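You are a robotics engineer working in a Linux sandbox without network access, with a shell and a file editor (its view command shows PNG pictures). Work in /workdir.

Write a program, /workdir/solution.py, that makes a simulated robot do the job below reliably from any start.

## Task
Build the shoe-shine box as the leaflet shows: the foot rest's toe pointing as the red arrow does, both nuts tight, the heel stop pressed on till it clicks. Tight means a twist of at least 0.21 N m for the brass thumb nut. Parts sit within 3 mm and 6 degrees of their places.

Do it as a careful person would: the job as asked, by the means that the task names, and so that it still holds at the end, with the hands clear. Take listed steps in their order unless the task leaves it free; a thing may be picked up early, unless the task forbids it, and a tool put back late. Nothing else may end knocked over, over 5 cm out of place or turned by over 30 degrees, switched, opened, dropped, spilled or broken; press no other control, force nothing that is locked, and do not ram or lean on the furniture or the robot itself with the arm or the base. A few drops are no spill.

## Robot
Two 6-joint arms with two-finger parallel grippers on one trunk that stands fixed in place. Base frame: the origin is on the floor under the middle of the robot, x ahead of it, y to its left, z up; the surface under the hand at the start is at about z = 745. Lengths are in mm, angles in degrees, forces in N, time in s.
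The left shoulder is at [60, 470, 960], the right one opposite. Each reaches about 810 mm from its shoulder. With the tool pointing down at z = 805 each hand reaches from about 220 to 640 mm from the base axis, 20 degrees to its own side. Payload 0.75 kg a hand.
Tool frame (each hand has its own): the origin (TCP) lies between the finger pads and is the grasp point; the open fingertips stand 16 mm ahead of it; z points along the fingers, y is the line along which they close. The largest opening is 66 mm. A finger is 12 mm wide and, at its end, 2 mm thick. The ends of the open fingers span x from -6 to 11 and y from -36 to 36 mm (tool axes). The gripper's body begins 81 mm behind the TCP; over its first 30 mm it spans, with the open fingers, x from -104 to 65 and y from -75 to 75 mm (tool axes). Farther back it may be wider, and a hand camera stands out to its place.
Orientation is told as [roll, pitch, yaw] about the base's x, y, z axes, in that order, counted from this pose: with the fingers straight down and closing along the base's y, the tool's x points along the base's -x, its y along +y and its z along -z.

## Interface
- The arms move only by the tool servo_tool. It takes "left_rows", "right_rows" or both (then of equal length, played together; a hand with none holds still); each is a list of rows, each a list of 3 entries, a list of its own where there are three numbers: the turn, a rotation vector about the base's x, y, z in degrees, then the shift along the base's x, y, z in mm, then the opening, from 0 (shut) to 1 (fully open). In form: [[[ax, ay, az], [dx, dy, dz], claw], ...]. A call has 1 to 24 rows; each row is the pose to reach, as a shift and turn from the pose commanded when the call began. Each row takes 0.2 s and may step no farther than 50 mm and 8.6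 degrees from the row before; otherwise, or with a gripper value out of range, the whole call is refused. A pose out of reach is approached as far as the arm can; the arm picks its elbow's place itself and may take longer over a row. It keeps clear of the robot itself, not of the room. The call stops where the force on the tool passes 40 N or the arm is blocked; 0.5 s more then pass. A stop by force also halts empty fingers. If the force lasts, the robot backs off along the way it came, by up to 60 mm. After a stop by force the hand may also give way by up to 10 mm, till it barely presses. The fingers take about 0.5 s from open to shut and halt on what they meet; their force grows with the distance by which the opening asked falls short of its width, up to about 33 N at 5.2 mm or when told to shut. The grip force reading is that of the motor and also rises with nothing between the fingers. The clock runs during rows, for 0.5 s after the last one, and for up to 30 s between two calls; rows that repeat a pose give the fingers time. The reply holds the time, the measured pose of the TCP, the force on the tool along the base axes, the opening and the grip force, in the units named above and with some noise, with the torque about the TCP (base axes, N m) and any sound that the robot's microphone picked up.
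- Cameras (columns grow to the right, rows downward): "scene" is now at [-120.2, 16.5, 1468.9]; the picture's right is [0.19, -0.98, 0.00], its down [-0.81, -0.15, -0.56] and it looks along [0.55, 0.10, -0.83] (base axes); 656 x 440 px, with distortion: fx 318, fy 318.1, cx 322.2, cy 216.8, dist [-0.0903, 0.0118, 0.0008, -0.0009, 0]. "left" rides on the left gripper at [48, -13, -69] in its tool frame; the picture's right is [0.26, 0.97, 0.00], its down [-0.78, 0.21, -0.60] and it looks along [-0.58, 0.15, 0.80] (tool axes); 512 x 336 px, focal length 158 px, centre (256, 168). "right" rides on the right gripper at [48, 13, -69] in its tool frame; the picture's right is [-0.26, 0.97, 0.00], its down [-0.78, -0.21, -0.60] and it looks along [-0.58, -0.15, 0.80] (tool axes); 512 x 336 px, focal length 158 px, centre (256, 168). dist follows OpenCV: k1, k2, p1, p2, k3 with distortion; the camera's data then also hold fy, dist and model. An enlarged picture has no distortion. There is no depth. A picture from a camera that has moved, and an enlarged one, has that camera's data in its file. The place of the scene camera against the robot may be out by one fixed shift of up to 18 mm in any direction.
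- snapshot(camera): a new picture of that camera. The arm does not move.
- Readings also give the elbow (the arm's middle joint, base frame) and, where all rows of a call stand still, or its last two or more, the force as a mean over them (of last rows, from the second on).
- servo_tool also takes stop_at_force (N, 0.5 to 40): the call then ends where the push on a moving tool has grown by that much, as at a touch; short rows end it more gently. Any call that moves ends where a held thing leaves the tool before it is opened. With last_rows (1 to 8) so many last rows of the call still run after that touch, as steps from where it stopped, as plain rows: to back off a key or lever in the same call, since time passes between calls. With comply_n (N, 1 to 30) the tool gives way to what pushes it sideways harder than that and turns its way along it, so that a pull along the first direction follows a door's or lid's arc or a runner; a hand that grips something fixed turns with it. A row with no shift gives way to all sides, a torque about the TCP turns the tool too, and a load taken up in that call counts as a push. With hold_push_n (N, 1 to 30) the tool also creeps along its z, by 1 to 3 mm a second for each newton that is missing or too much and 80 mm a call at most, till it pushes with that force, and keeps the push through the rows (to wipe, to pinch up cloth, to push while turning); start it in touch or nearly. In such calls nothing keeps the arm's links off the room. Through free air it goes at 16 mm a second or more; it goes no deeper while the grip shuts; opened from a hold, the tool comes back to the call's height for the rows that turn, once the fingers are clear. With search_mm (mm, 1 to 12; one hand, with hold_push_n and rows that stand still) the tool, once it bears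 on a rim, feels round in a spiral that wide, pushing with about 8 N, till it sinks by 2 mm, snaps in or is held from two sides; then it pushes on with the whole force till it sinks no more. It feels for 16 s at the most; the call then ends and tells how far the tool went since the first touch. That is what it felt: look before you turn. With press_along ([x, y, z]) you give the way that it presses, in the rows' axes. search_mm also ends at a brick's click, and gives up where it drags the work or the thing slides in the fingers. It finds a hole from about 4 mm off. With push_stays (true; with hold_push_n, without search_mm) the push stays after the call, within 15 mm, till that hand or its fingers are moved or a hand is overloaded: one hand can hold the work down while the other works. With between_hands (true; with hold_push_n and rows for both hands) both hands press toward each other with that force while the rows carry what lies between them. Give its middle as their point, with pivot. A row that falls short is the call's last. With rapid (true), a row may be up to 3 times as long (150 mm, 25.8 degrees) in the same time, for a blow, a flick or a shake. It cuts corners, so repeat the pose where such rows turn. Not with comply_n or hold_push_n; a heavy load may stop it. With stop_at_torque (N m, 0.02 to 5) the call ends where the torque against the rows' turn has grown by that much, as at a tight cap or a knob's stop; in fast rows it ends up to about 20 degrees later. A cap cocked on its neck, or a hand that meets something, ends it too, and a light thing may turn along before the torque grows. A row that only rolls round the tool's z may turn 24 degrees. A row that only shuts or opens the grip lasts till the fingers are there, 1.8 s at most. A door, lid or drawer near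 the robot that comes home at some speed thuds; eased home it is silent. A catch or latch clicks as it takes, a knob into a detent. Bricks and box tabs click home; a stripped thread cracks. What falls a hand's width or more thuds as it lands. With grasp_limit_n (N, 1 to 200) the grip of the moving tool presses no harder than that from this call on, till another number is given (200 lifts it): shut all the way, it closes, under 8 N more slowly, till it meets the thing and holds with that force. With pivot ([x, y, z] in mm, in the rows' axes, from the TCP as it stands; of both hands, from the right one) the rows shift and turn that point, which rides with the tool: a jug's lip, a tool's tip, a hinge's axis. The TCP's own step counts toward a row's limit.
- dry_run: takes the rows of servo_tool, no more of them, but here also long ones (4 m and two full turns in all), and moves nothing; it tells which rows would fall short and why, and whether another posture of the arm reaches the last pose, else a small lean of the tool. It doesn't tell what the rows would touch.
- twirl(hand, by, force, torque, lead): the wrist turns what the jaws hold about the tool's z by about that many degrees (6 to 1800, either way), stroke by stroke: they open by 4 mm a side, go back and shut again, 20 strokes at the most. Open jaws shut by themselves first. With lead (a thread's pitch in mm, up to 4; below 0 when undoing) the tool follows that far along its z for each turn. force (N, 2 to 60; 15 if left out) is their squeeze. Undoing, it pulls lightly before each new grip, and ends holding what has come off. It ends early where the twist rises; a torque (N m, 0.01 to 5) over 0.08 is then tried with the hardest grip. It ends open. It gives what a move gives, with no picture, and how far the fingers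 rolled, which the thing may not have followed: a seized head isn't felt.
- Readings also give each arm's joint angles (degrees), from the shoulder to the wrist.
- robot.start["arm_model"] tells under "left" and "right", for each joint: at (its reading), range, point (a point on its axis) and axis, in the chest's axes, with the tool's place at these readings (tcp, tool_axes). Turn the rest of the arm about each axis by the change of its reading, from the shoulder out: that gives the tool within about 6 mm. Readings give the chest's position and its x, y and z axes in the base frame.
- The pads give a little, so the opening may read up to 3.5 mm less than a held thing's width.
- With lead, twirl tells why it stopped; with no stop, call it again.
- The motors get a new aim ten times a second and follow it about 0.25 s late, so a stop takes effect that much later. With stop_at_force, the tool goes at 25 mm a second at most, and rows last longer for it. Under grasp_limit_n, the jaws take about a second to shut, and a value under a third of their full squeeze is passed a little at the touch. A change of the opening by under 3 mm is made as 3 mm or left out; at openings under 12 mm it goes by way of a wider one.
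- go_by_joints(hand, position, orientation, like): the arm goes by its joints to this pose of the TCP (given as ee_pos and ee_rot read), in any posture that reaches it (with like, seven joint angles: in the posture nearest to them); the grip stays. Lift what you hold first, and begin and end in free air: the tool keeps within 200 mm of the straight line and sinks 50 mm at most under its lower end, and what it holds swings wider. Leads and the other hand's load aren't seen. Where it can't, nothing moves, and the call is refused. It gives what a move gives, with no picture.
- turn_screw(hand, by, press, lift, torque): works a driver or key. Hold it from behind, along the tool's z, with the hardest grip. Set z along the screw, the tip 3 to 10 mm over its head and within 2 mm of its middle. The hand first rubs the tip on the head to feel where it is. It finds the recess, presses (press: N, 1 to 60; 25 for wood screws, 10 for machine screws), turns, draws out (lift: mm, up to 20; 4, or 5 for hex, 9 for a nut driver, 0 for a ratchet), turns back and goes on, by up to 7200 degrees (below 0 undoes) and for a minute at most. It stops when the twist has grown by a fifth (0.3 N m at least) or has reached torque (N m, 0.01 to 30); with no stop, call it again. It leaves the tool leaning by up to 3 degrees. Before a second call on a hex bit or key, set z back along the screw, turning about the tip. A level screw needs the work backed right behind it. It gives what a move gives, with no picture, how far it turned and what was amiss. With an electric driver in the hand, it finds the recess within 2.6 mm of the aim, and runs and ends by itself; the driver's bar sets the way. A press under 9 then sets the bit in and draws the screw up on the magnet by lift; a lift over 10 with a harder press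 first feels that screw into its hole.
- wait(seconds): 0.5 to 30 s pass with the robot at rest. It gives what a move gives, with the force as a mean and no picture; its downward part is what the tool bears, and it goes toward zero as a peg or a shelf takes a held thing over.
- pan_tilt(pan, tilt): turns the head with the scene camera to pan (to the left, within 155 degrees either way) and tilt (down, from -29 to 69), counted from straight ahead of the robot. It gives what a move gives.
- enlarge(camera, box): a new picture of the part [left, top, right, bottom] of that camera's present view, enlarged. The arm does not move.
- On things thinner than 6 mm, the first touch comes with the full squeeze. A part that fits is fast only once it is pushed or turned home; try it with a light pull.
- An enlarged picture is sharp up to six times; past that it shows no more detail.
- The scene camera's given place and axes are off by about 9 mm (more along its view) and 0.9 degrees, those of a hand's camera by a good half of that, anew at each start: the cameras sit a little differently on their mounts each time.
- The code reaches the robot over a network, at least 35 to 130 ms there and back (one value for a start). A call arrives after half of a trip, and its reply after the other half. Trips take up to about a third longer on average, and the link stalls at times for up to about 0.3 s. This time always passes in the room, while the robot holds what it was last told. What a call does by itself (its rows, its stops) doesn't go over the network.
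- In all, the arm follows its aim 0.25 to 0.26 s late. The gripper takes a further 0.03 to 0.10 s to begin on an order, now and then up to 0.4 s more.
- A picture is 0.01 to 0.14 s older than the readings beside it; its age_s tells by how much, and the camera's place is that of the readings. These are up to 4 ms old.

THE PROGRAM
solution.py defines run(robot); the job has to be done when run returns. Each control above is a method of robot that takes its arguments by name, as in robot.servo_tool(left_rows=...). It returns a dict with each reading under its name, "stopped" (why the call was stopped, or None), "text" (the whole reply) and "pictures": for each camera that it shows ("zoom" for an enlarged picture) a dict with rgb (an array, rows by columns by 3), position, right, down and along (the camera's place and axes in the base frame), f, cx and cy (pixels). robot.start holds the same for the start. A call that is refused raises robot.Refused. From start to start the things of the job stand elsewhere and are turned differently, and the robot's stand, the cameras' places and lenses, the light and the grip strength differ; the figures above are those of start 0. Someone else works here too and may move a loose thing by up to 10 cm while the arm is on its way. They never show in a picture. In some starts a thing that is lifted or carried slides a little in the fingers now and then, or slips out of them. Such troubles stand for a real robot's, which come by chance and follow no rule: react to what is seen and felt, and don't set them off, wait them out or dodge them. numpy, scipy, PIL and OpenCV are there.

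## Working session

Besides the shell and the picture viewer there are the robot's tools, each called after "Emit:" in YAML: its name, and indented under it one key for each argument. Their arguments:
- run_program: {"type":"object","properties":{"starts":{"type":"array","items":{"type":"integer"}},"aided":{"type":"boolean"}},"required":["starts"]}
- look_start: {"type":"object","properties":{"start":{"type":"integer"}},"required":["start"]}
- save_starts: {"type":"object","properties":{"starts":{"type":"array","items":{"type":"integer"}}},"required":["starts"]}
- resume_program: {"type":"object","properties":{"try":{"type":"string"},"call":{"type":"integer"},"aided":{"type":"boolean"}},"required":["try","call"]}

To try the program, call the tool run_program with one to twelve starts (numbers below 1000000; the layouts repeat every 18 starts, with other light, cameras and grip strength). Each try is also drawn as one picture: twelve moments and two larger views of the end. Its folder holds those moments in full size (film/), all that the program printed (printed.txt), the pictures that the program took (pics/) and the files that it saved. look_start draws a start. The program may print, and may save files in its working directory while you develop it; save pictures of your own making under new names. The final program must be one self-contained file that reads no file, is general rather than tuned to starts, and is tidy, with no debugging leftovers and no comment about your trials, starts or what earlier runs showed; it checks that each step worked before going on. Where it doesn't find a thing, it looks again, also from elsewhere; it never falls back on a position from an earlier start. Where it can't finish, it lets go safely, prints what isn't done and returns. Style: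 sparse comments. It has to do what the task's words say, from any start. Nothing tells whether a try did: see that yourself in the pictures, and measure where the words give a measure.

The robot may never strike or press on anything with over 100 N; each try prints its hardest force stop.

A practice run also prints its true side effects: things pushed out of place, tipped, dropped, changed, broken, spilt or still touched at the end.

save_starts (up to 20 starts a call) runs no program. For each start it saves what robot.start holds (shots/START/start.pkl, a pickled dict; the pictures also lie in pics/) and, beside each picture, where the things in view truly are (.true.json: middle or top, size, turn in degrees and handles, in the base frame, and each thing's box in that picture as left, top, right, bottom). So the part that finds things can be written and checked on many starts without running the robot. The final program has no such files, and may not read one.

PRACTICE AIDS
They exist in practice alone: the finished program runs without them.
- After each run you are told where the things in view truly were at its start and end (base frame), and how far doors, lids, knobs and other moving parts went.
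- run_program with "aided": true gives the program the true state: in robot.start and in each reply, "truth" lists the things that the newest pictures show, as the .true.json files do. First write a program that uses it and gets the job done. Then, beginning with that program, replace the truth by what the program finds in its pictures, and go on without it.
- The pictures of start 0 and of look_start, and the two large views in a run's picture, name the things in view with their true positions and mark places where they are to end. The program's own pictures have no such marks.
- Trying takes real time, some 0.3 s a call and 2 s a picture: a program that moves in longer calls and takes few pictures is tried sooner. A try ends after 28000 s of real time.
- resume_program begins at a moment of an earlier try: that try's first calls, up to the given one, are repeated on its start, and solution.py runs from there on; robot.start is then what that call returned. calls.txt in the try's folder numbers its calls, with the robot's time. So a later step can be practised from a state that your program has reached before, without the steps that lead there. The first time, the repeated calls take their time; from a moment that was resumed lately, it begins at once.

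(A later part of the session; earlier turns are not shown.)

```bash
cd /workdir; cat src/h_work.py
```

```text
# ---------------------------------------------------------------- handling

IN_HAND = spread((1.5, 0.5, 1.5), (1, 2, 1))


def about(thing, point, sigmas):
    """Covariance, in a held thing's axes, of a doubt that is given in the tool's axes at a point of the tool."""
    M = inv(thing.local)
    R, c = M[:3, :3], apply(M, point)
    J = np.block([[R, np.cross(np.eye(3), c) @ R], [np.zeros((3, 3)), R]])
    return J @ np.diag(sigmas ** 2) @ J.T


def askew(end, a, b):
    """The pose that moves the points `end` and `-end` by a and b."""
    return pose((a + b) / 2, rotmat(np.cross(end, a - b) / (2 * end @ end + 1e-9)))


class Shop(Bench):

    def look_pose(self, arm, G, thing=None):
        """A pose over a grasp from which the camera sees past the fingers, and all of a small thing."""
        obstacles, aim, points = self.obstacles(arm), apply(G, PAD), apply(G, PAD)[None]
        if thing and thing.model.radius < 65:
            aim, points = apply(thing.world, thing.model.centre), outline(thing)
        farther = 30 * (self.looks[thing] // 2 % 3)
        for back, more in sorted(itertools.product((0, 30, 65), (0, 20, 45, 80)), key=sum):
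            for ease in (0, 0.25, 0.5):
                R = rotmat(ease * unit(np.cross(G[:3, 2], -UP)) * acos(-G[2, 2])) @ G[:3, :3]
                M = pose(aim - R @ (24, 0, 62 + back + farther) + more * UP, R)
                q = arm.ik(M, True)
                if q is not None:
                    p = apply(inv(arm.fk(q) @ arm.mount), points)
                    if (HAND_FOCUS * abs(p[:, :2]) < p[:, 2:] * HAND_SIZE / 2).all() and arm.clearance(q, arm.opening, obstacles, None, 13) > 12:
                        return M
        return raised(G, 110)

    def approach(self, arm, thing, grasp):
        """Brings the open fingers over the thing; False if a close look shows that it lies otherwise."""
        arm.opening = grasp.opening
        self.travel(arm, self.look_pose(arm, thing.world @ grasp.pose, thing))
        return self.inspect(arm, thing)

    def reach_down(self, arm, G):
        above = [arm.ik(backed(G, d) @ inv(arm.bias), True) for d in (45, 30, 16)]
        way = above[0] is not None and (arm.route(above[0], self.obstacles(arm)) or arm.sweep(arm.q, above[0], 20))
        self.follow(arm, way and way + above[1:])
        self.settle(arm, backed(G, 16), within=2.5)
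        self.straight(arm, G, 6)
        self.settle(arm, G, within=2)

    def back_off(self, *arms):
        paths = {arm: [arm.q] for arm in arms}
        for arm, distance in itertools.product(arms, (1, 8, 18, 30, 45)):
            q = arm.ik(backed(arm.fk(arm.q), distance), True)
            paths[arm].append(paths[arm][-1] if q is None else q)
        self.send({arm: arm.aims(path[1:]) for arm, path in paths.items()})

    def pick(self, arm, thing, grasp):
        self.reach_down(arm, thing.world @ grasp.pose)
        self.grip(arm, 0)
        if not grasp.width - 5 - 5 * (not grasp.fine) * (grasp.width > 28) < arm.width < grasp.width + 4:
            self.grip(arm, grasp.opening)
            self.back_off(arm)
            raise Setback("the fingers missed the %s" % thing.kind)
        self.relax(arm)
        self.hold(arm, thing, grasp)
        self.lift(arm)
        self.check_hold(arm)

    def lift(self, arm):
        """Draws the held thing straight up until it is free."""
        height = max(free_height(arm.held, self.present()) + 10, 20)
        if height > 45:
            self.shake(arm, [raised(arm.tool.world, h) for h in np.r_[1:height:3, [height] * 5]], 0.5)
        else:
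            self.follow(arm, [arm.ik(raised(arm.fk(arm.q), h), True) for h in np.r_[1, 4:height:6, height]], False)

    def hold(self, arm, thing, grasp):
        """The fingers square and centre what they take."""
        arm.held, arm.held_width, arm.grasp, arm.origin, arm.tries = thing, arm.width, grasp, (thing.parent, thing.local), 0
        thing.attach(arm.tool)
        self.looks[thing] = 0
        if grasp.fine:
            miss = untwist(pose(-PAD) @ thing.local @ grasp.pose @ pose(PAD)) * [1, 0, 1, 0, 1, 0]
            thing.local = pose(PAD) @ twist(miss) @ pose(-PAD) @ inv(grasp.pose)

    def check_hold(self, arm):
        thing = arm.held
        if not arm.gripping:
            raise Setback("the %s slipped out" % thing.kind)
        view, before = self.hand_view(arm, outline(thing, 8)), thing.local
        for scale, reach in ((1, 12), (3, 36), (6, 60)):
            doubt = IN_HAND * [scale, 1, scale, 1, scale, 1] if arm.grasp.fine else IN_HAND * scale
            edges, _ = fit([(view, thing)], {thing: about(thing, PAD, doubt)}, self.present(), reach)
            if edges[0].share() > 0.5:
                return
            thing.local = before

    def let_go(self, arm, parent=None):
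        self.relax(arm)
        arm.held.attach(parent)
        arm.held = None
        self.grip(arm, arm.held_width + arm.grasp.opening - arm.grasp.width)
        self.back_off(arm)

    def put(self, arm, M):
        """Sets the held thing down at this pose."""
        thing = arm.held
        self.travel(arm, raised(M, 14) @ inv(thing.local))
        self.check_hold(arm)
        self.straight(arm, raised(M, 5) @ inv(thing.local), 6)
        self.straight(arm, raised(M, -5) @ inv(thing.local), 2.5, False)
        self.let_go(arm)
        thing.local = rest_on(thing.kind, levelled(thing.world[:3, :3]), *apply(thing.world, thing.model.centre)[:2])

    def rake(self, thing, stroke):
        arm = stroke.arm
        if self.approach(arm, thing, stroke.grasp):
            self.reach_down(arm, thing.world @ stroke.grasp.pose)
            self.straight(arm, thing.world @ stroke.target, 6, False)
            self.back_off(arm)
            self.lost.append(thing)
            self.resurvey()

    def recover(self):
        """Frees the hands after a setback and finds out anew where things are."""
        for arm in self.arms:
            thing = arm.held
            if thing:
                self.grip(arm, 0)
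            if thing and not arm.gripping:
                self.let_go(arm)
                fell_at, (thing.parent, thing.local) = thing.world, arm.origin
                if norm(fell_at[:3, 3] - thing.world[:3, 3]) > 60:
                    thing.parent, thing.local = None, fell_at
                    self.lost.append(thing)
            elif thing and free_height(thing, self.present()) > 4:
                self.lift(arm)
        self.resurvey()

    def stand_by(self, arm, busy):
        """Sets the idle hand where its camera sees the box from the side, clear of the other arm's posture `busy`."""
        centre, things = apply(self.floor.world, (0, 0, 110)), self.present() + self.other(arm).solids(busy)
        for distance, pitch, swing in ((470, 62, -14), (420, 58, -14), (360, 52, -14), (300, 45, -25), (300, 45, -50), (280, 40, 0)):
            M = self.overlook(arm, centre, distance, pitch, swing * arm.side, 0, 2)
            q = arm.ik(M)
            if q is not None and arm.strain(q) < 4 and arm.clearance(q, 66, things, None, 56) > 55:
                if abs(q - arm.q).max() > 4 * DEG:
                    self.travel(arm, M)
                    self.relax(arm)
                return
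        self.park(arm)

    def work_views(self, arm, thing, M):
        """Pictures from all three cameras of where a part meets its mates."""
        model, things = thing.model, self.present()
        zone = np.vstack([apply(M, box(*zip(model.low - 22, np.minimum(model.high, (999, 999, 40)) + 12), 0)[0]), around(M[:3, 3], 60, -30)])
        views = [self.hand_view(arm, np.vstack([zone, outline(thing, 5)])), self.hand_view(self.other(arm), zone),
                 self.scene_view(self.scene_picture(zone), Frame(self.head.world))]
        still = [t for t in family(self.floor, things) if t is not thing]
        for view, frame in ((views[1], self.other(arm).tool), (views[2], views[2].frame)):
            fit([(view, t) for t in still], {frame: spread(2, 0.25)}, things, 24, (5,))
        return views

    def align(self, arm, goal):
        """Looks at the held part and the box together; returns how high the part's higher end is above its goal."""
        thing, floor = arm.held, self.floor
        views = self.work_views(arm, thing, floor.world @ goal)
        self.sight(arm, views, [thing, floor], {thing: about(thing, PAD, IN_HAND), floor: loose(floor, 2, 0.7, 0.05, 0.02)}, 16)
        return self.height(thing, goal)

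    def misses(self, thing, goal, points):
        return apply(inv(self.floor.world @ goal) @ thing.world, points) - points

    def height(self, thing, goal):
        return self.misses(thing, goal, thing.model.body * [1, 1, 0])[:, 2].max()

    def holding_at(self, arm, M):
        """The tool pose that holds the part at a pose in the floor's frame."""
        return self.floor.world @ M @ inv(arm.held.local)

    def thread_in(self, arm, M, gate):
        """Lowers the held part past a gate, one end after the other, trying round the place where it is seen."""
        goal, trim, pushes = raised(M, gate.height), np.zeros(3), 0
        for attempt in range(14):
            ends = self.misses(arm.held, goal, np.array([gate.end, -gate.end]))
            if ends[:, 2].max() < -2.2:
                return
            k = ends[:, 2].argmin()
            low, high, end = ends[k], ends[1 - k], gate.end * (1 - 2 * k)
            along, lead = unit(end), min(0.11 * norm(end), 8) * (gate.give > 0)
            if attempt:
                trim = np.clip(trim - 0.4 * (high - aimed) * [1, 1, 0] - 0.4 * trim, -2.5, 2.5)
            aimed = trim + rot_z(2.4 * attempt)[:, 0] * min(0.5 * attempt ** 0.5, 1.6)
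            sideways, push = aimed - along * (aimed @ along), along * gate.give * min(1 + 0.4 * pushes, 2.2)
            if low[2] < -1.8:
                pushes += 1
                keys = [(5, push - 4.5 * UP, push + sideways + 4 * UP), (14, push - 6 * UP, push + sideways - 6 * UP)]
            elif lead:
                back = sideways - along * gate.give
                keys = [(4, back + 4 * UP, back + (4 + lead) * UP), (11, back - 4 * UP, back + (lead - 4) * UP),
                        (3, push - 4.5 * UP, push + sideways + 2 * UP), (10, push - 6 * UP, push + sideways - 6 * UP)]
            else:
                keys = [(4, aimed + 4 * UP, aimed + 4 * UP), (15, aimed - 6 * UP, aimed - 6 * UP)]
            way = [np.array([low, high])]
            for rows, *key in keys + [(5, *keys[-1][1:])]:
                way += list(np.linspace(way[-1], key, rows + 1)[1:])
            self.shake(arm, [self.holding_at(arm, goal @ askew(end, *pair)) for pair in way[1:]], 1 + 0.06 * attempt)
            self.align(arm, goal)
        if self.height(arm.held, goal) > -2:
            raise Setback("the %s doesn't go in" % arm.held.kind)

    def seat(self, arm, M):
        self.straight(arm, self.holding_at(arm, raised(M, -3)), 4, False)
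        height = self.align(arm, M)
        for deeper in (3, 5, 6):
            if height < 1.8:
                break
            heights = np.r_[np.linspace(max(height - 4, -3), -deeper, 10), [-deeper] * 6]
            self.shake(arm, [self.holding_at(arm, raised(M, h)) for h in heights])
            before, height = height, self.align(arm, M)
            if height > before - 0.3:
                break

    def insert(self, arm, step, M):
        thing, floor, top = arm.held, self.floor, step.gates[0].height
        hover = self.holding_at(arm, step.aside @ raised(M, top + HOVER))
        self.stand_by(self.other(arm), arm.ik(hover, True))
        self.travel(arm, hover)
        self.check_hold(arm)
        self.align(arm, raised(M, top))
        if step.aside[0, 3]:
            self.straight(arm, self.holding_at(arm, raised(M, top + 7)), 3)
        self.checkpoint((step, M))
        if thing.kind == "nut":
            return self.tighten(arm, step, M)
        if thing.kind == "heel stop":
            return self.press_heel(arm, step, M)
        for gate in step.gates:
            if self.height(thing, M) > gate.height + 16:
                self.straight(arm, self.holding_at(arm, raised(M, gate.height + 6)), 4, False)
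                self.align(arm, raised(M, gate.height))
            self.thread_in(arm, M, gate)
        self.seat(arm, M)
        self.let_go(arm, floor)
        self.verify(arm, thing, step, M)

    def tighten(self, arm, step, M):
        nut, goal = arm.held, raised(M, 10)
        self.shake(arm, [self.holding_at(arm, raised(goal, h)) for h in np.r_[6, 4, np.linspace(3, -5, 16), [-5] * 5]])
        self.align(arm, goal)
        for _ in range(2):
            self.take(self.robot.twirl(hand=arm.name, by=1080, force=15, torque=0.3, lead=1.5))
            print(self.reply["text"].split("\n")[-1])
            self.align(arm, goal)
        nut.attach(self.floor)
        arm.held, arm.opening = None, arm.width
        self.reset(arm, arm.ik(raised(arm.fk(arm.q), 40), True))
        self.verify(arm, nut, step, M)
        step.part = nut

    def press_heel(self, arm, step, M):
        heel, goal = arm.held, raised(M, 9)
        self.shake(arm, [self.holding_at(arm, raised(goal, h)) for h in np.r_[6, 4, np.linspace(3, -6, 16), [-6] * 5]])
        self.align(arm, goal)
        for h in (-3, -8, -13):
            self.straight(arm, self.holding_at(arm, raised(M, h)), 1.5, False)
            if self.align(arm, M) < 1:
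                break
        self.let_go(arm, self.floor)
        self.verify(arm, heel, step, M)
        step.part = heel

    def checkpoint(self, extra=None):
        pass

    def verify(self, arm, thing, step, M):
        """Ticks the step off if the part is seen in its place, or fits the pictures as well there as anywhere."""
        floor = self.floor
        views = self.work_views(arm, thing, floor.world @ M)
        for again in range(1 + (thing.kind == "post")):
            if again:
                self.turn_post(thing, views)
            share = self.sight(arm, views, [floor], {thing: spread(2.5, 2.5), floor: loose(floor, 2, 0.7, 0.05, 0.02)}, 16)[thing]
        found, miss = thing.local, inv(M) @ thing.local
        turn = acos(miss[2, 2]) if thing.kind in ROUND else norm(rotvec(miss[:3, :3]))
        close = norm(apply(miss, thing.model.centre) - thing.model.centre) < 2.7 and turn < 5.5 * DEG
        supports = []
        for thing.local in (found, M):
            edges, _ = fit([(view, thing) for view in views], {thing: spread(0.15, 0.15)}, self.present())
            supports.append(sum(e.support() for e in edges))
        if share > 0.25 and (close or supports[1] > 0.95 * supports[0] and turn < 45 * DEG):
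            step.part, thing.local = thing, M
        else:
            thing.local = found

    def carry(self, poses, holds):
        """Both hands lift the floor by its rods and take it through the poses."""
        floor, holds = self.floor, dict(zip(self.arms, holds))
        for arm, hold in holds.items():
            arm.opening = 26
            self.travel(arm, self.look_pose(arm, rod_grasp(arm, floor.world, *hold)), arm is self.arms[0])
            self.watch_floor(arm, hold[0], 2, 0.7, 16)
            self.reach_down(arm, rod_grasp(arm, floor.world, *hold))
        poses = [floor.world] + poses[1:]
        way = [raised(poses[0], h) for h in (1, 5, 10, 15)]
        for A, B in zip(poses, poses[1:]):
            n = int(shift_between(A, B, floor.model) / 14) + 1
            way += [raised(blend(A, B, (k + 1) / n), 15) for k in range(n)]
        paths = {arm: [arm.ik(rod_grasp(arm, M, *hold) @ inv(arm.bias), True) for M in way] for arm, hold in holds.items()}
        try:
            for arm in self.arms:
                arm.opening = 0
            self.send({arm: [arm.aim] * 3 for arm in self.arms})
            if not all(1.5 < arm.width < 9 and all(q is not None for q in paths[arm]) for arm in self.arms):
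                raise Setback("the hands can't carry the box")
            for part in (slice(4), slice(4, None)):
                self.send({arm: arm.aims(path[part]) for arm, path in paths.items()})
        finally:
            k = np.argmin(sum(norm(np.array([arm.q + 9 if q is None else q for q in path]) - arm.q, axis=1) for arm, path in paths.items()))
            floor.local = raised(way[k], TABLE_Z - way[k][2, 3])
            heights = np.linspace(way[k][2, 3] - TABLE_Z, -1, 6)
            self.send({arm: arm.aims([arm.ik(rod_grasp(arm, raised(floor.world, h), *hold) @ inv(arm.bias), True) for h in heights])
                       for arm, hold in holds.items()})
            for arm in self.arms:
                arm.opening = 26
            self.send({arm: [arm.aim_for(arm.q, 0)] * 3 for arm in self.arms})
            self.back_off(*self.arms)
        for arm, hold in holds.items():
            self.watch_floor(arm, hold[0], 5, 2, 25)

    def watch_floor(self, arm, end, shift, turn, reach):
        floor = self.floor
        view = self.hand_view(arm, around(apply(floor.world, (70 * end, 0, 21)), 105, 110))
        if self.sight(arm, [view], [floor], {floor: loose(floor, shift, turn, 0.05, 0.02)}, reach)[floor] < 0.35:
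            raise Setback("the box is not where it was")
```

```bash
cd /workdir; cat src/i_job.py x/tail.py
```

```text
# ---------------------------------------------------------------- the job

SITES = {side: flat(302, 110 * side, TABLE_Z, np.pi / 2) for side in SIGNS}


class Job(Shop):

    def __init__(self, robot):
        super().__init__(robot)
        self.steps, self.site = leaflet_steps(), None

    def open_steps(self, kind=None):
        """What is left of the leaflet's first unfinished step, or of the step for this kind."""
        groups = ([step for step in group if step.part is None and kind in (None, step.kind)] for group in self.steps)
        return next((group for group in groups if group), [])

    def staging(self, thing, moves, keep_off=()):
        steps = self.open_steps(thing.kind)
        site = SITES[steps[0].side] @ HALF_TURNS[int(yaw_of(self.floor.world) < 0)]
        floor = self.floor.world if self.site == steps[0].side else site
        keep_off = list(keep_off) + [M for side, M in SITES.items() if side < (self.site or 2)]
        return staged_move(self.arms, moves, thing, floor, steps, self.present(), self.table, keep_off)

    def shift(self, thing, move):
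        """Makes a planned move: to a place in the box or to a spot on the table."""
        if move.arm.held or self.approach(move.arm, thing, move.grasp):
            if not move.arm.held:
                self.pick(move.arm, thing, move.grasp)
            if isinstance(move.target, tuple):
                self.insert(move.arm, *move.target)
            else:
                self.put(move.arm, move.target)

    def bring_floor(self, worker):
        if stretch(worker, self.floor.world) > 550:
            plan = floor_move(self.arms, worker, self.floor, self.present())
            if plan is None:
                raise Setback("the box can't be brought within reach")
            legs, in_way = plan
            for thing in in_way:
                move = self.staging(thing, picks(self.arms, thing, self.present()), [M for poses, _ in legs for M in poses[::2]])
                if move:
                    return self.shift(thing, move)
            for poses, holds in legs:
                self.carry(poses, holds)
            if in_way:
                self.resurvey()
        self.site = worker.side

    def place_one(self, steps):
        """Fits the handiest part, or first brings it to a better place."""
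        things, floor, fitted = self.present(), self.floor.world, [step.part for group in self.steps for step in group]
        parts = [t for t in things if t.kind == steps[0].kind and t not in fitted]
        if not parts:
            raise Setback("a %s is not to be found" % steps[0].kind)
        parts = [t for t in parts if t.parent is self.floor] or parts
        options = {t: picks(self.arms, t, things) for t in parts}
        direct = [(m, t) for t in parts for m in [direct_move(options[t], t, floor, steps, things)] if m]
        move, thing = min(direct, key=lambda o: o[0].cost, default=(None, None))
        if steps[0].kind not in WALLS and (move is None or move.cost > 1.5):
            for t in [thing] if move else sorted(parts, key=lambda t: options[t][0].cost if options[t] else np.inf):
                staged = self.staging(t, options[t])
                if staged and (move is None or staged.cost + 0.3 < move.cost):
                    return self.shift(t, staged)
        if move:
            return self.shift(thing, move)
        for thing in parts:
            stroke = rake_move(self.arms, thing, things)
            if stroke:
                return self.rake(thing, stroke)
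        raise Setback("a %s can't be taken" % steps[0].kind)

    def go_on_with(self, arm):
        """Plans anew for a part that is still in the hand."""
        thing = arm.held
        moves = [Move(0, arm, arm.grasp._replace(pose=inv(thing.local), cost=0), None)]
        steps = self.open_steps()
        move = thing.kind == steps[0].kind and self.site == steps[0].side and direct_move(moves, thing, self.floor.world, steps, self.present())
        if thing.kind not in WALLS and (not move or arm.tries > 1):
            move = self.staging(thing, moves)
        if not move:
            raise Setback("there is no place for the %s" % thing.kind)
        arm.tries += 1
        self.shift(thing, move)

    def advance(self):
        steps = self.open_steps()
        for arm in self.arms:
            if arm.held:
                return self.go_on_with(arm)
        if self.site != steps[0].side:
            return self.bring_floor(self.arms[steps[0].side < 0])
        self.place_one(steps)

    def build(self):
        if not self.things:
            self.prepare()
        setbacks, trouble = 0, False
        for _ in range(120):
            if not self.open_steps() or setbacks > 6:
                break
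            try:
                if trouble:
                    self.recover()
                    trouble = False
                self.checkpoint()
                self.advance()
            except Setback as setback:
                print("Setback:", setback)
                setbacks, trouble = setbacks + 1, True


def run(robot):
    Job(robot).build()


# ======== DEV TAIL
import os, pickle, time, traceback, sys
np.set_printoptions(precision=2, suppress=True, linewidth=200)
DUMP = True
_U6 = np.array([1, 1, 1, DEG, DEG, DEG])
_S = {'n': 0, 'img': 0, 'depth': 0, 'shop': None, 'quiet': 0, 't': 0}
def log(*a):
    with open('log.txt', 'a') as f: print('%4d' % _S['n'], ' ' * _S['depth'], *a, file=f)
def p6(M): return '[%s]' % ' '.join('%.1f' % v for v in untwist(M) / _U6)
def pf(M): return '(%.1f %.1f %.1f y%.1f t%.1f)' % (*M[:3, 3], yaw_of(M) / DEG, acos(abs(M[2, 2])) / DEG)
class _Robot:
    def __init__(s, r): s.r, s.start, s.Refused = r, r.start, r.Refused
    def __getattr__(s, k):
        f = getattr(s.r, k)
        def g(*a, **kw):
            _S['n'] += 1
            rep = f(*a, **kw)
            with open('replies.txt', 'a') as o: print(_S['n'], k, {x: y for x, y in kw.items() if 'rows' not in x}, rep.get('text'), file=o)
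            if rep.get('stopped'): log('STOPPED', k, rep['stopped'])
            for line in (rep.get('text') or '').split('\n'):
                if any(w in line.lower() for w in ('sound', 'heard', 'click', 'thud')): log('SOUND', line[:150])
            _S['t'] = rep.get('time', _S['t'])
            return rep
        return g
def _draw(v, es):
    o = (255 * (np.clip(v.rgb[:, :, ::-1], 0, 255) / 255) ** .7).astype('u1').copy()
    for e in es:
        if e.view is v and e.count:
            for u, k in zip(e.uv, (e.weight * np.exp(-.5 * (e.offset / 1.3) ** 2)).max(1)):
                cv2.circle(o, tuple(np.round(u * 16).astype(int)), 6, (0, 255, 0) if k > .3 else (0, 0, 255), -1, cv2.LINE_8, 4)
    return o
_fit = fit
def fit(pairs, free, things=(), reach=None, rounds=(6, 4)):
    before = {f: f.local for f in free}
    if DUMP and not _S['quiet'] and len(free) > 1:
        os.makedirs('dump', exist_ok=True); _P(open('dump/%03d.pkl' % (_S['img'] + 1), 'wb')).dump((pairs, free, list(things), reach))
    es, cov = _fit(pairs, free, things, reach, rounds)
    if not _S['quiet']:
        _S['img'] += 1; os.makedirs('ov', exist_ok=True)
        views = list(dict.fromkeys(v for v, _ in pairs))
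        for k, v in enumerate(views): cv2.imwrite('ov/%03d_%d.jpg' % (_S['img'], k), _draw(v, es), [1, 88])
        sh = {}
        for e in es: sh.setdefault(e.thing, []).append(e)
        log('fit#%d' % _S['img'], ' '.join('%s:%.2f/%d' % ((t.kind or 'x')[:4], sum(e.support() for e in x) / max(sum(e.count for e in x), 1), sum(e.count for e in x)) for t, x in list(sh.items()) if sum(e.count for e in x) > 30),
            '|', ' '.join('%s%s' % ((f.kind or 'T')[:4], p6(inv(before[f]) @ f.local)) for f in list(free)[:3]))
    return es, cov
def _hush(f):
    def g(*a, **k):
        _S['quiet'] += 1
        try: return f(*a, **k)
        finally: _S['quiet'] -= 1
    return g
locate = _hush(locate); Bench.refit_post = _hush(Bench.refit_post)
def _short(x):
    if isinstance(x, Arm): return x.name[0].upper()
    if isinstance(x, Frame): return '%s%s' % (x.kind, pf(x.world))
    if isinstance(x, Grasp): return 'g' + pf(x.pose)
    if isinstance(x, Step): return x.kind
    if isinstance(x, np.ndarray) and x.shape == (4, 4): return pf(x)
    if isinstance(x, (bool, np.bool_, str, int, type(None))): return str(x)
    if isinstance(x, float): return '%.2f' % x
    return '.'
def _wrap(cls, name):
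    f = getattr(cls, name)
    def g(self, *a, **k):
        log(name, *map(_short, a), 't%.0f c%.0f' % (_S['t'], time.process_time())); _S['depth'] += 1
        try:
            r = f(self, *a, **k)
            if isinstance(r, (bool, np.bool_, float)): log('->', _short(r))
            return r
        finally: _S['depth'] -= 1
    setattr(cls, name, g)
for _n in 'calibrate_mounts first_survey calibrate_joints inspect approach pick put insert verify carry bring_floor let_go thread_in seat tighten press_heel recover search resurvey rake go_on_with park'.split():
    if hasattr(Job, _n): _wrap(Job, _n)
_print = print
def print(*a, **k):
    _print(*a, **k)
    if 'file' not in k: log('PRINT', *a)
_straight = Rig.straight
def _straight2(self, arm, M, *a, **k):
    _straight(self, arm, M, *a, **k)
    W = arm.tool.world; P = np.eye(4) if arm.held is None else arm.held.local
    log('  mv', 'miss', (W @ P)[:3, 3] - (M @ P)[:3, 3], rotvec(W[:3, :3] @ M[:3, :3].T) / DEG, 'F', arm.force, 'w', arm.width)
Rig.straight = _straight2
_send = Rig.send
def _send2(self, aims, **k):
    d = {a.name: dict(n=_S['n'] + 1, aim0=a.aim.copy(), r0=a.reading.copy(), track=np.array(t), slack=a.slack.copy(), play=a.play.copy(), off=a.offsets.copy(), held=a.held and a.held.kind, opening=a.opening, k=k) for a, t in aims.items()}
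    try: _send(self, aims, **k)
    finally:
        for a in aims: d[a.name].update(r1=a.reading.copy(), F=a.force, w=a.width)
        with open('moves.pkl', 'ab') as f: pickle.dump(d, f)
Rig.send = _send2
_align = Shop.align
def _align2(self, arm, goal, *a, **k):
    r = _align(self, arm, goal, *a, **k); log('  off', p6(inv(goal) @ inv(self.floor.world) @ arm.held.world)); return r
Shop.align = _align2
_verify = Job.verify
def _verify2(self, arm, thing, step, M):
    sight = self.sight
    def spy(*a, **k):
        r = sight(*a, **k); C = pose(thing.model.centre); log('  PLACED', thing.kind, p6(inv(M @ C) @ thing.local @ C), '%.2f' % r[thing]); return r
    self.sight = spy
    try: _verify(self, arm, thing, step, M)
    finally: del self.sight
    if step.part is None: log('  NOT ACCEPTED')
Job.verify = _verify2
class _P(pickle.Pickler):
    def persistent_id(s, o):
        if isinstance(o, Model): return ('m', ([k for k, m in {**MODELS, 'BODY': BODY, 'LINK': LINK, 'PLATE': BASE_PLATE.model}.items() if m is o] or [round(2 * o.solids[1][:, 1].min())])[0])
        if isinstance(o, np.ndarray) and o.ndim == 3 and o.size > 1e5: return ('i', cv2.imencode('.jpg', o.round().astype('u1'), [1, 98, cv2.IMWRITE_JPEG_SAMPLING_FACTOR, cv2.IMWRITE_JPEG_SAMPLING_FACTOR_444])[1].tobytes())
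        if o is EYE: return ('c', 'EYE')
        if isinstance(o, _Robot): return ('r', 0)
        if isinstance(o, type) and globals().get(o.__name__) is o and o.__name__ in ('View', 'Frame', 'Arm', 'Job', 'Grasp', 'Step', 'Move', 'Gate'): return ('c', o.__name__)
    def reducer_override(s, o):
        if type(o) in (View, Frame, Arm, Job, Step): return object.__new__, (type(o),), o.__dict__
        if type(o) in (Grasp, Gate, Move): return type(o), tuple(o)
        return NotImplemented
def load_state(path, robot=None):
    u = pickle.Unpickler(open(path, 'rb'))
    class U(pickle.Unpickler):
        def persistent_load(s, i): return cv2.imdecode(np.frombuffer(i[1], 'u1'), 1).astype('f4') if i[0] == 'i' else ({**MODELS, 'BODY': BODY, 'LINK': LINK, 'PLATE': BASE_PLATE.model}.get(i[1]) or blind_fingers(i[1])) if i[0] == 'm' else robot if i[0] == 'r' else globals()[i[1]]
    return U(open(path, 'rb')).load()
def _checkpoint(self, extra=None):
    os.makedirs('ck', exist_ok=True); rep = self.reply; self.reply = {k: v for k, v in rep.items() if k != 'pictures'}
    _P(open('ck/%d.pkl' % _S['n'], 'wb')).dump((self, _S['n'], extra or _S.get('extra'))); self.reply = rep; log('CK')
Shop.checkpoint = _checkpoint
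def run(robot):
    r = _Robot(robot); _S['t'] = 0
    try:
        if RESUME:
            shop, _S['n'], extra = load_state(RESUME, r)
            if 'left_ee_pos' in robot.start: shop.take(robot.start)
            _S['shop'] = shop
            if 'experiment' in globals(): return experiment(shop, extra)
        else: shop = _S['shop'] = Job(r)
        shop.build()
    except Exception as e:
        log(traceback.format_exc()); print('EXC', repr(e))
    _print('placed', sum(s.part is not None for g in _S['shop'].steps for s in g), 'of 18')
    log('END t%.0f c%.0f' % (_S['t'], time.process_time()))
```

```bash
cd /workdir; ls v | head -50; ls runs | tail -30; cat x/e1.py; cat L.py; cat x/ed.py; ls x; grep -n "twirl" -A12 runs/020_start0/replies.txt | grep -v "^--" | cut -c1-260 | head -90
```

```text
015_start0.png
015_start2.png
a.png
b.png
c.png
g0.png
g1.png
g2.png
007_start17
008_start0
008_start1
009_start1
010_start1
011_start0
012_start0
012_start4
013_start0
014_start0
015_start0
015_start2
016_start0
016_start14
016_start2
016_start4
017_start0
017_start14
017_start2
017_start4
018_start0
018_start14
018_start4
018_start5
018_start8
019_start14
020_start0
020_start4
020_start5
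020_start8
def experiment(self, extra):
    arm = self.arms[0]; thing = arm.held; floor = self.floor
    step = steps()[1][0]; M = min(step.poses, key=lambda M: norm(untwist(inv(floor.world @ M) @ thing.world)[3:]))
    arm.play[:, 0] = 0; arm.play[:, 1] = W = np.array([.25, .75, .4, .15, .2, .35]) * DEG; arm.learn = lambda s: None
    rng = np.random.default_rng(1)
    self.stand_by(self.arms[1])
    def H(h, off=(0, 0, 0)): return floor.world @ raised(M, step.entry + h) @ flat(off[0], off[1], 0, off[2] * DEG) @ inv(thing.local)
    def Q(h, off=(0, 0, 0)): return arm.ik(H(h, off) @ inv(arm.bias))
    def rel(): return untwist(inv(floor.world @ raised(M, step.entry)) @ thing.world) / _U6
    sg = np.array([1, 1, -1, -1, 1, -1]); A = np.array([.55, 1.15, .85, .45, .5, .6]) * DEG
    def shake(qs, amps, pat=None):
        arm.slack = np.zeros(6); self.send({arm: [arm.aim_for(q, 0) + a * A * (sg * (-1) ** k if pat is None else pat(k)) for k, (q, a) in enumerate(zip(qs, amps))]})
    def calm(q): shake([q] * 9, np.r_[np.linspace(1, .3, 8), 0])
    for trial in range(15):
        kind = ('dither', 'wiggle', 'quad')[trial % 3]
        self.straight(arm, H(12), 5, False); q = Q(9); calm(q); e0 = rel(); arm.play[:, 0] += arm.q - q
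        _S['quiet'] = trial > 1; self.align(arm, raised(M, step.entry + 9)); _S['quiet'] = 0
        q = Q(9); calm(q); e1 = rel(); arm.play[:, 0] += .5 * (arm.q - q)
        off = rng.normal(0, 1, 3) * [.5, .5, .15]; t0 = _S['t']
        hs = np.r_[6, 3, np.linspace(1, -6, 16), [-6] * 6]
        if kind == 'dither': shake([Q(h, off) for h in hs], np.r_[[1] * 18, np.linspace(1, .3, 5), 0])
        if kind == 'quad': shake([Q(h, off) for h in hs], np.r_[[1] * 18, np.linspace(1, .3, 5), 0], lambda k: sg * np.array([(1, 1, -1, -1)[k % 4], (-1) ** k, (-1) ** k, (1, -1, -1, 1)[k % 4], (1, 1, 1, -1, -1, -1)[k % 6], (1, 1, -1, -1, -1)[k % 5]]))
        if kind == 'wiggle':
            self.follow(arm, [Q(h, off + r * np.array([np.cos(k * .9), np.sin(k * .9), .2 * np.sin(k * 1.4)])) for k, (h, r) in enumerate(zip(hs, np.r_[0, 0, [2] * 19, 1, 0, 0]))], False)
        r1 = rel(); F = arm.force; b = arm.bias; h0 = thing.local
        _S['quiet'] = trial > 1; self.align(arm, raised(M, step.entry - 3)); _S['quiet'] = 0
        log('TRIAL', kind, 'calm', e0[:3] - [0, 0, 9], e1[:3] - [0, 0, 9], 'off', off, 'read', r1[[0, 1, 2, 5]], F, 'seen', rel(), 'dbias', p6(inv(b) @ arm.bias))
        self.straight(arm, raised(arm.tool.world, 12), 3, False)
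import pickle,glob,cv2,numpy as np,os
def load(run):
    d='/workdir/runs/'+run
    L=pickle.load(open(d+'/log.pkl','rb'));fs=[f for f in sorted(glob.glob(d+'/pics/*.png'),key=lambda f:int(os.path.basename(f).split('_')[0])) if '/000_' not in f]
    assert len(fs)==len(L),(len(fs),len(L))
    for l,f in zip(L,fs): l['f']=f
    return L
def mont(ims,c,s=1,out='a'):
    ims=[cv2.imread(i) if isinstance(i,str) else i for i in ims]
    ims=[cv2.resize(i,None,fx=s,fy=s,interpolation=cv2.INTER_AREA if s<1 else cv2.INTER_CUBIC) for i in ims]
    H=max(i.shape[0] for i in ims);W=max(i.shape[1] for i in ims)
    ims=[cv2.copyMakeBorder(i,0,H-i.shape[0],0,W-i.shape[1],0) for i in ims]
    while len(ims)%c: ims.append(ims[0]*0)
    cv2.imwrite('/workdir/v/'+out+'.png',np.vstack([np.hstack(ims[i:i+c]) for i in range(0,len(ims),c)]))
def sub(f,a,b,n=1):
    f='/workdir/'+(f if '/' in f else 'src/'+f+'.py');s=open(f).read(); assert a in s,(f,a); open(f,'w').write(s.replace(a,b,n))
def cut(f,a,b,new):
    f='/workdir/'+(f if '/' in f else 'src/'+f+'.py');s=open(f).read();i=s.index(a);j=s.index(b,i+1) if b else len(s);open(f,'w').write(s[:i]+new+s[j:])
armdata.pkl
cams.pkl
col.pkl
col2.pkl
core0.py
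dd.py
dv.py
dv2.py
e1.py
ed.py
kin.py
mock.py
mounts.pkl
mv.py
plot.py
pm.py
rect.py
tail.py
world.py
worlds.pkl
6683:578 twirl {'hand': 'right', 'by': 1080, 'force': 15, 'torque': 0.3, 'lead': 1.5} time: 992.7
6684-left_ee_pos: [268.4, 214.6, 1075.1]
6685-left_ee_rot: [5.3, -59.0, -87.5]
6686-left_wrist_force: [0.3, 0.1, -0.4]
6687-left_mean force: [-0.35, 0.05, -0.11]
6688-left_wrist_torque: [0.02, 0.0, -0.01]
6689-left_grip_width: 25.5
6690-left_grip_force: 0.1
6691-left_joint angles: [25.2, -28.0, 0.0, 132.5, 62.0, 53.7, -88.7]
6692-left_elbow: [-20.0, 507.8, 1253.1]
6693-right_ee_pos: [295.1, -227.0, 895.9]
6694-right_ee_rot: [-1.1, 0.2, -104.0]
6695-right_wrist_force: [-0.2, -1.3, -1.1]
6710:582 twirl {'hand': 'right', 'by': 1080, 'force': 15, 'torque': 0.3, 'lead': 1.5} time: 1012.2
6711-left_ee_pos: [268.4, 214.6, 1075.1]
6712-left_ee_rot: [5.3, -59.0, -87.5]
6713-left_wrist_force: [0.1, 0.6, -0.3]
6714-left_mean force: [0.08, 0.02, 0.04]
6715-left_wrist_torque: [-0.02, 0.04, 0.0]
6716-left_grip_width: 25.5
6717-left_grip_force: 0.0
6718-left_joint angles: [25.2, -28.0, 0.0, 132.5, 62.0, 53.7, -88.7]
6719-left_elbow: [-20.0, 507.8, 1253.1]
6720-right_ee_pos: [292.7, -227.2, 895.2]
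6721-right_ee_rot: [1.3, -0.6, 76.7]
6722-right_wrist_force: [-0.1, -0.1, -0.6]
6967:608 twirl {'hand': 'right', 'by': 1080, 'force': 15, 'torque': 0.3, 'lead': 1.5} time: 1135.2
6968-left_ee_pos: [268.4, 214.6, 1075.1]
6969-left_ee_rot: [5.3, -59.0, -87.5]
6970-left_wrist_force: [-0.4, 0.5, -0.1]
6971-left_mean force: [-0.1, 0.11, 0.08]
6972-left_wrist_torque: [-0.01, 0.0, 0.02]
6973-left_grip_width: 25.5
6974-left_grip_force: 0.1
6975-left_joint angles: [25.2, -28.0, 0.0, 132.5, 62.0, 53.7, -88.7]
6976-left_elbow: [-20.0, 507.8, 1253.1]
6977-right_ee_pos: [300.2, -4.8, 907.9]
6978-right_ee_rot: [-2.9, 0.9, -91.5]
6979-right_wrist_force: [0.1, -0.7, -0.9]
6994:612 twirl {'hand': 'right', 'by': 1080, 'force': 15, 'torque': 0.3, 'lead': 1.5} time: 1210.0
6995-left_ee_pos: [268.4, 214.6, 1075.1]
6996-left_ee_rot: [5.3, -59.0, -87.5]
6997-left_wrist_force: [0.5, -0.7, 0.0]
6998-left_mean force: [-0.07, 0.15, 0.0]
6999-left_wrist_torque: [0.0, 0.03, -0.01]
7000-left_grip_width: 25.5
7001-left_grip_force: 0.1
7002-left_joint angles: [25.2, -28.0, 0.0, 132.5, 62.0, 53.7, -88.7]
7003-left_elbow: [-20.0, 507.8, 1253.1]
7004-right_ee_pos: [299.3, 0.4, 904.9]
7005-right_ee_rot: [-2.6, 0.9, -91.0]
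7006-right_wrist_force: [-1.0, -2.8, -0.2]
```

```bash
cd /workdir; cat src/c_vision.py
```

```text
# ---------------------------------------------------------------- fitting models to pictures

class View:
    """An undistorted picture, the frame of its camera and what may hide things in it."""

    def __init__(self, picture, frame, cloth=None, blockers=()):
        self.frame, self.cloth, self.blockers = frame, cloth, list(blockers)
        self.f, self.centre = picture["f"], np.array([picture["cx"], picture["cy"]]) - 0.5
        self.rgb = cv2.GaussianBlur(picture["rgb"].astype(np.float32), (0, 0), 0.8)
        self.size = np.array(self.rgb.shape[1::-1])

    def project(self, p):
        return self.centre + self.f * p[..., :2] / np.maximum(p[..., 2:], 1.0)

    def pixels(self, points):
        return self.project(apply(inv(self.frame.world), points))

    def holds(self, uv, margin=0):
        return ((uv >= margin) & (uv <= self.size - 1 - margin)).all(-1)

    def rays(self, uv):
        return unit(np.c_[(uv - self.centre) / self.f, np.ones(len(uv))]) @ self.frame.world[:3, :3].T

    def colours(self, uv, image=None):
        uv = uv.astype(np.float32)
        return cv2.remap(self.rgb if image is None else image, uv[..., 0], uv[..., 1], cv2.INTER_LINEAR,
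                         borderMode=cv2.BORDER_REPLICATE)

    def trace(self, uv, things, blocked=True, subject=None):
        """Distance, material and surface normal of what each pixel shows; the subject wins over what it touches."""
        eye, rays = self.frame.world[:3, 3], self.rays(uv)
        depth = (eye[2] - TABLE_Z + 2) / np.maximum(-rays[:, 2], 1e-3)
        material, normal = np.full(len(uv), CLOTH), np.tile(UP, (len(uv), 1))
        for thing in itertools.chain(things, self.blockers if blocked else ()):
            M, model = thing.world, thing.model
            to_centre = apply(M, model.centre) - eye
            near = np.nonzero(to_centre @ to_centre - np.maximum(rays @ to_centre, 0) ** 2 < model.radius ** 2)[0]
            if len(near):
                t, plane = model.cast((eye - M[:3, 3]) @ M[:3, :3], rays[near] @ M[:3, :3])
                t += 2.5 * (subject not in (None, thing) and thing.kind is not None)
                hit = t < depth[near]
                near, plane = near[hit], plane[hit]
                depth[near], material[near] = t[hit], model.material[model.owner[plane]]
                normal[near] = model.planes[plane, :3] @ M[:3, :3].T
        return depth, material, normal


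def tone(rgb):
    """Two hue coordinates and the brightness, all logarithmic."""
    c = np.log(rgb + 6.0)
    return np.stack([c[..., 0] - c[..., 1], c[..., 2] - c[..., 1], c.mean(-1)], -1)


def cloth_hue(view):
    x, y = np.meshgrid(np.arange(240, 700, 8), np.arange(-440, 560, 8))
    uv = view.pixels(np.c_[x.ravel(), y.ravel(), np.full(x.size, TABLE_Z)])
    t = tone(view.colours(uv[view.holds(uv, 3)][None]))[0]
    t = t[t[:, 2] > 4]
    return np.r_[np.median(t[t[:, 0] < np.percentile(t[:, 0], 10) + 0.08], axis=0)[:2], 0]


def likeness(view, rgb, material):
    """From 0 to 1: how well the colours suit the materials, with hues judged against the table's cloth."""
    if view.cloth is None:
        return np.ones(rgb.shape[:-1])
    d = (TONE_ROOT[material] @ (tone(rgb) - view.cloth - TONE_MEAN[material])[..., None])[..., 0]
    return 1 / (1 + ((d * d).sum(-1) / 16) ** 2)


def materials(view, rgb):
    """The probability of each material, along a new last axis."""
    t = (tone(rgb) - view.cloth).astype(np.float32)
    odds = np.full(t.shape[:-1] + (len(TONES),), 1e-9, np.float32)
    for m in (CLOTH, PINE, WALNUT, RED, BRASS, BLACK, BIRCH, PAPER):
        d = (t - TONE_MEAN[m].astype(np.float32)) @ TONE_ROOT[m].T.astype(np.float32)
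        odds[..., m] = np.linalg.det(TONE_ROOT[m]) ** 0.7 / (1 + (d * d).sum(-1) / 6) ** 4
    return odds / odds.sum(-1, keepdims=True)


class Edges:
    """Points on a thing's visible edges and how much each place along their normals looks like that edge."""

    def __init__(self, view, thing, things, reach, most=350):
        self.view, self.thing, self.reach, self.count = view, thing, reach, 0
        model, M = thing.model, inv(view.frame.world) @ thing.world
        to_eye = inv(M)[:3, 3] - model.points
        front_a, front_b = (to_eye * model.side_a).sum(1) > 0, (to_eye * model.side_b).sum(1) > 0
        i = np.nonzero(np.where(model.smooth, front_a != front_b, front_a | front_b))[0]
        p = apply(M, model.points[i])
        uv = view.project(p)
        step = view.project(p + model.steps[i] @ M[:3, :3].T) - uv
        length = norm(step, axis=1) * (view.holds(uv, 5) & (p[:, 2] > 20))
        keep = np.diff(np.cumsum(length) // max(3.0, length.sum() / (3 * most)), prepend=0) > 0
        if not keep.any():
            return
        i, p, uv, along = i[keep], p[keep], uv[keep], unit(step[keep])
        across = along[:, ::-1] * [1, -1]
        things = [thing] + [t for t in things if t is not thing]
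        depth, material, normal = view.trace(np.vstack([uv, uv - 2.5 * across, uv + 2.5 * across]), things, subject=thing)
        material, normal = material.reshape(3, -1)[1:], normal.reshape(3, -1, 3)[1:]
        keep = (depth[:len(uv)] > norm(p, axis=1) - 0.4) & (material != ROBOT).all(0)
        keep &= (material[0] != material[1]) | ((normal[0] * normal[1]).sum(1) < 0.8)
        keep = np.nonzero(keep)[0]
        keep = keep[::len(keep) // most + 1]
        self.count = len(keep)
        if self.count:
            self.index, self.p, self.uv, self.across = i[keep], p[keep], uv[keep], across[keep]
            self.material, self.normal = material[:, keep], normal[:, keep]
            self.search(along[keep])

    def search(self, along):
        view, offsets = self.view, np.arange(-self.reach - 3, self.reach + 4)
        grid = self.uv[:, None] + offsets[:, None] * self.across[:, None]
        rgb = sum(view.colours(grid + s * along[:, None]) for s in (-2, 0, 2)) / 3
        slope = norm(rgb[:, 2:] - rgb[:, :-2], axis=2)
        lo, mid, hi = slope[:, 1:-3], slope[:, 2:-2], slope[:, 3:-1]
        before, after = rgb[:, :-6], rgb[:, 6:]
        contrast = norm(after - before, axis=2) / (0.06 * np.minimum(before, after).mean(2) + 7)
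        score = ((mid >= lo) & (mid > hi) & view.holds(grid[:, 3:-3], 2)) * contrast ** 3 / (1 + contrast ** 3)
        score *= np.minimum(mid / (0.25 * norm(after - before, axis=2) + 1e-6), 1) ** 2
        for side, rgb in enumerate((before, after)):
            material = self.material[side][:, None]
            floor = np.where(material == CLOTH, 0.3, 0.1)
            score *= floor + (1 - floor) * likeness(view, rgb, material)
        rise = self.normal[1, :, 2] - self.normal[0, :, 2]
        lit = (self.material[0] == self.material[1]) & (abs(rise) > 0.7)
        score[lit[:, None] & ((after - before).sum(2) * rise[:, None] < 0)] *= 0.2
        best, rows = np.argsort(-score, axis=1)[:, :4], np.arange(self.count)[:, None]
        self.weight = score[rows, best]
        self.offset = best - self.reach + np.clip(0.5 * (hi - lo) / np.maximum(2 * mid - lo - hi, 1e-6), -0.5, 0.5)[rows, best]

    def jacobian(self, frames):
        view, p = self.view, self.p
        camera = view.frame.world
        pull = np.c_[self.across, -(self.across * p[:, :2]).sum(1) / p[:, 2]] * (view.f / p[:, 2:])
        columns = []
        for frame in frames:
            sign = (frame in self.thing.chain()) - (frame in view.frame.chain())
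            M = inv(frame.world) @ camera
            force = sign * pull @ M[:3, :3].T
            columns += [force, np.cross(apply(M, p), force)]
        return np.hstack(columns)

    def support(self, within=1.3):
        """Number of points that have their edge where the model puts it."""
        return (self.weight * np.exp(-0.5 * (self.offset / within) ** 2)).max(1).sum() if self.count else 0.0

    def share(self, within=1.3):
        return self.support(within) / max(self.count, 12)


def settle(J, offset, weight, info, pull, x, widths):
    """Robust least squares, narrowing in on the edge candidates."""
    for width in widths:
        w = weight * np.exp(-0.5 * ((offset - (J @ x)[:, None]) / width) ** 2)
        total = w.sum(1)
        trust = total / (total + 0.1) / max(width, 2.0) ** 2
        H = (J.T * trust) @ J + info
        x = np.linalg.solve(H, J.T @ (trust * (w * offset).sum(1) / (total + 1e-9)) + pull)
    return x, H, np.log1p(w.max(1) / 0.1).sum()


def fit(pairs, free, things=(), reach=None, rounds=(6, 4)):
    """Moves the free frames until the models lie on the pictures' edges.

    pairs: (view, thing); free: frame -> six standard deviations or a covariance, in its own axes.
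    Returns the edges of each pair and the covariance of the frames.
    """
    frames = list(free)
    prior = [frame.local for frame in frames]
    cov = block_diag(*[np.diag(s ** 2) if s.ndim == 1 else s for s in free.values()]) + 1e-12 * np.eye(6 * len(frames))
    H = info = inv(cov)
    for k, span in enumerate(((reach,) if reach else ()) + rounds):
        edges = [e for e in (Edges(view, thing, things, span) for view, thing in pairs) if e.count]
        if not edges:
            break
        J = np.vstack([e.jacobian(frames) for e in edges])
        offset, weight = np.vstack([e.offset for e in edges]), np.vstack([e.weight for e in edges])
        away = np.concatenate([untwist(inv(M) @ frame.local) for M, frame in zip(prior, frames)])
        starts, widths = [np.zeros(len(info))], [2.5, 2, 1.5, 1.2, 1.2]
        if reach and k == 0:
            trials = np.random.default_rng(0).standard_normal((1500, len(info))) @ np.linalg.cholesky(cov).T
            some = slice(None, None, len(J) // 250 + 1)
            width = max(reach / 9, 2.0)
            miss = (offset[some] - (trials @ J[some].T)[..., None]).astype(np.float32) / width
            votes = (weight[some].astype(np.float32) / (1 + miss * miss) ** 2).max(2).sum(1)
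            starts += list(trials[np.argsort(-votes)[:7]])
            widths = [width * 1.3, width, width, width * 0.7, 2.5, 2, 2, 1.5]
        results = [settle(J, offset, weight, info, -info @ away, x, widths) for x in starts]
        x, H, _ = max(results, key=lambda r: r[2] - 3 * (r[0] + away) @ info @ (r[0] + away))
        for frame, v in zip(frames, x.reshape(-1, 6)):
            frame.local = frame.local @ twist(v)
    return [Edges(view, thing, things, 4) for view, thing in pairs], inv(H)


def mosaic(tiles, f=1000.0):
    """Joins enlarged pictures from one camera pose."""
    ends = [(np.array([[0, 0], t["rgb"].shape[1::-1]]) - [t["cx"], t["cy"]]) * f / t["f"] for t in tiles]
    low, high = np.floor(np.min(ends, (0, 1))), np.max(ends, (0, 1))
    rgb = np.zeros((*(high - low).astype(int)[::-1], 3), np.uint8)
    for tile, (corner, _) in sorted(zip(tiles, ends), key=lambda pair: pair[0]["f"]):
        k = f / tile["f"]
        cv2.warpAffine(tile["rgb"], np.c_[k * np.eye(2), corner - low + (k - 1) / 2], rgb.shape[1::-1], rgb,
                       cv2.INTER_LINEAR, cv2.BORDER_TRANSPARENT)
    return dict(tiles[0], rgb=rgb, f=f, cx=-low[0], cy=-low[1])
```

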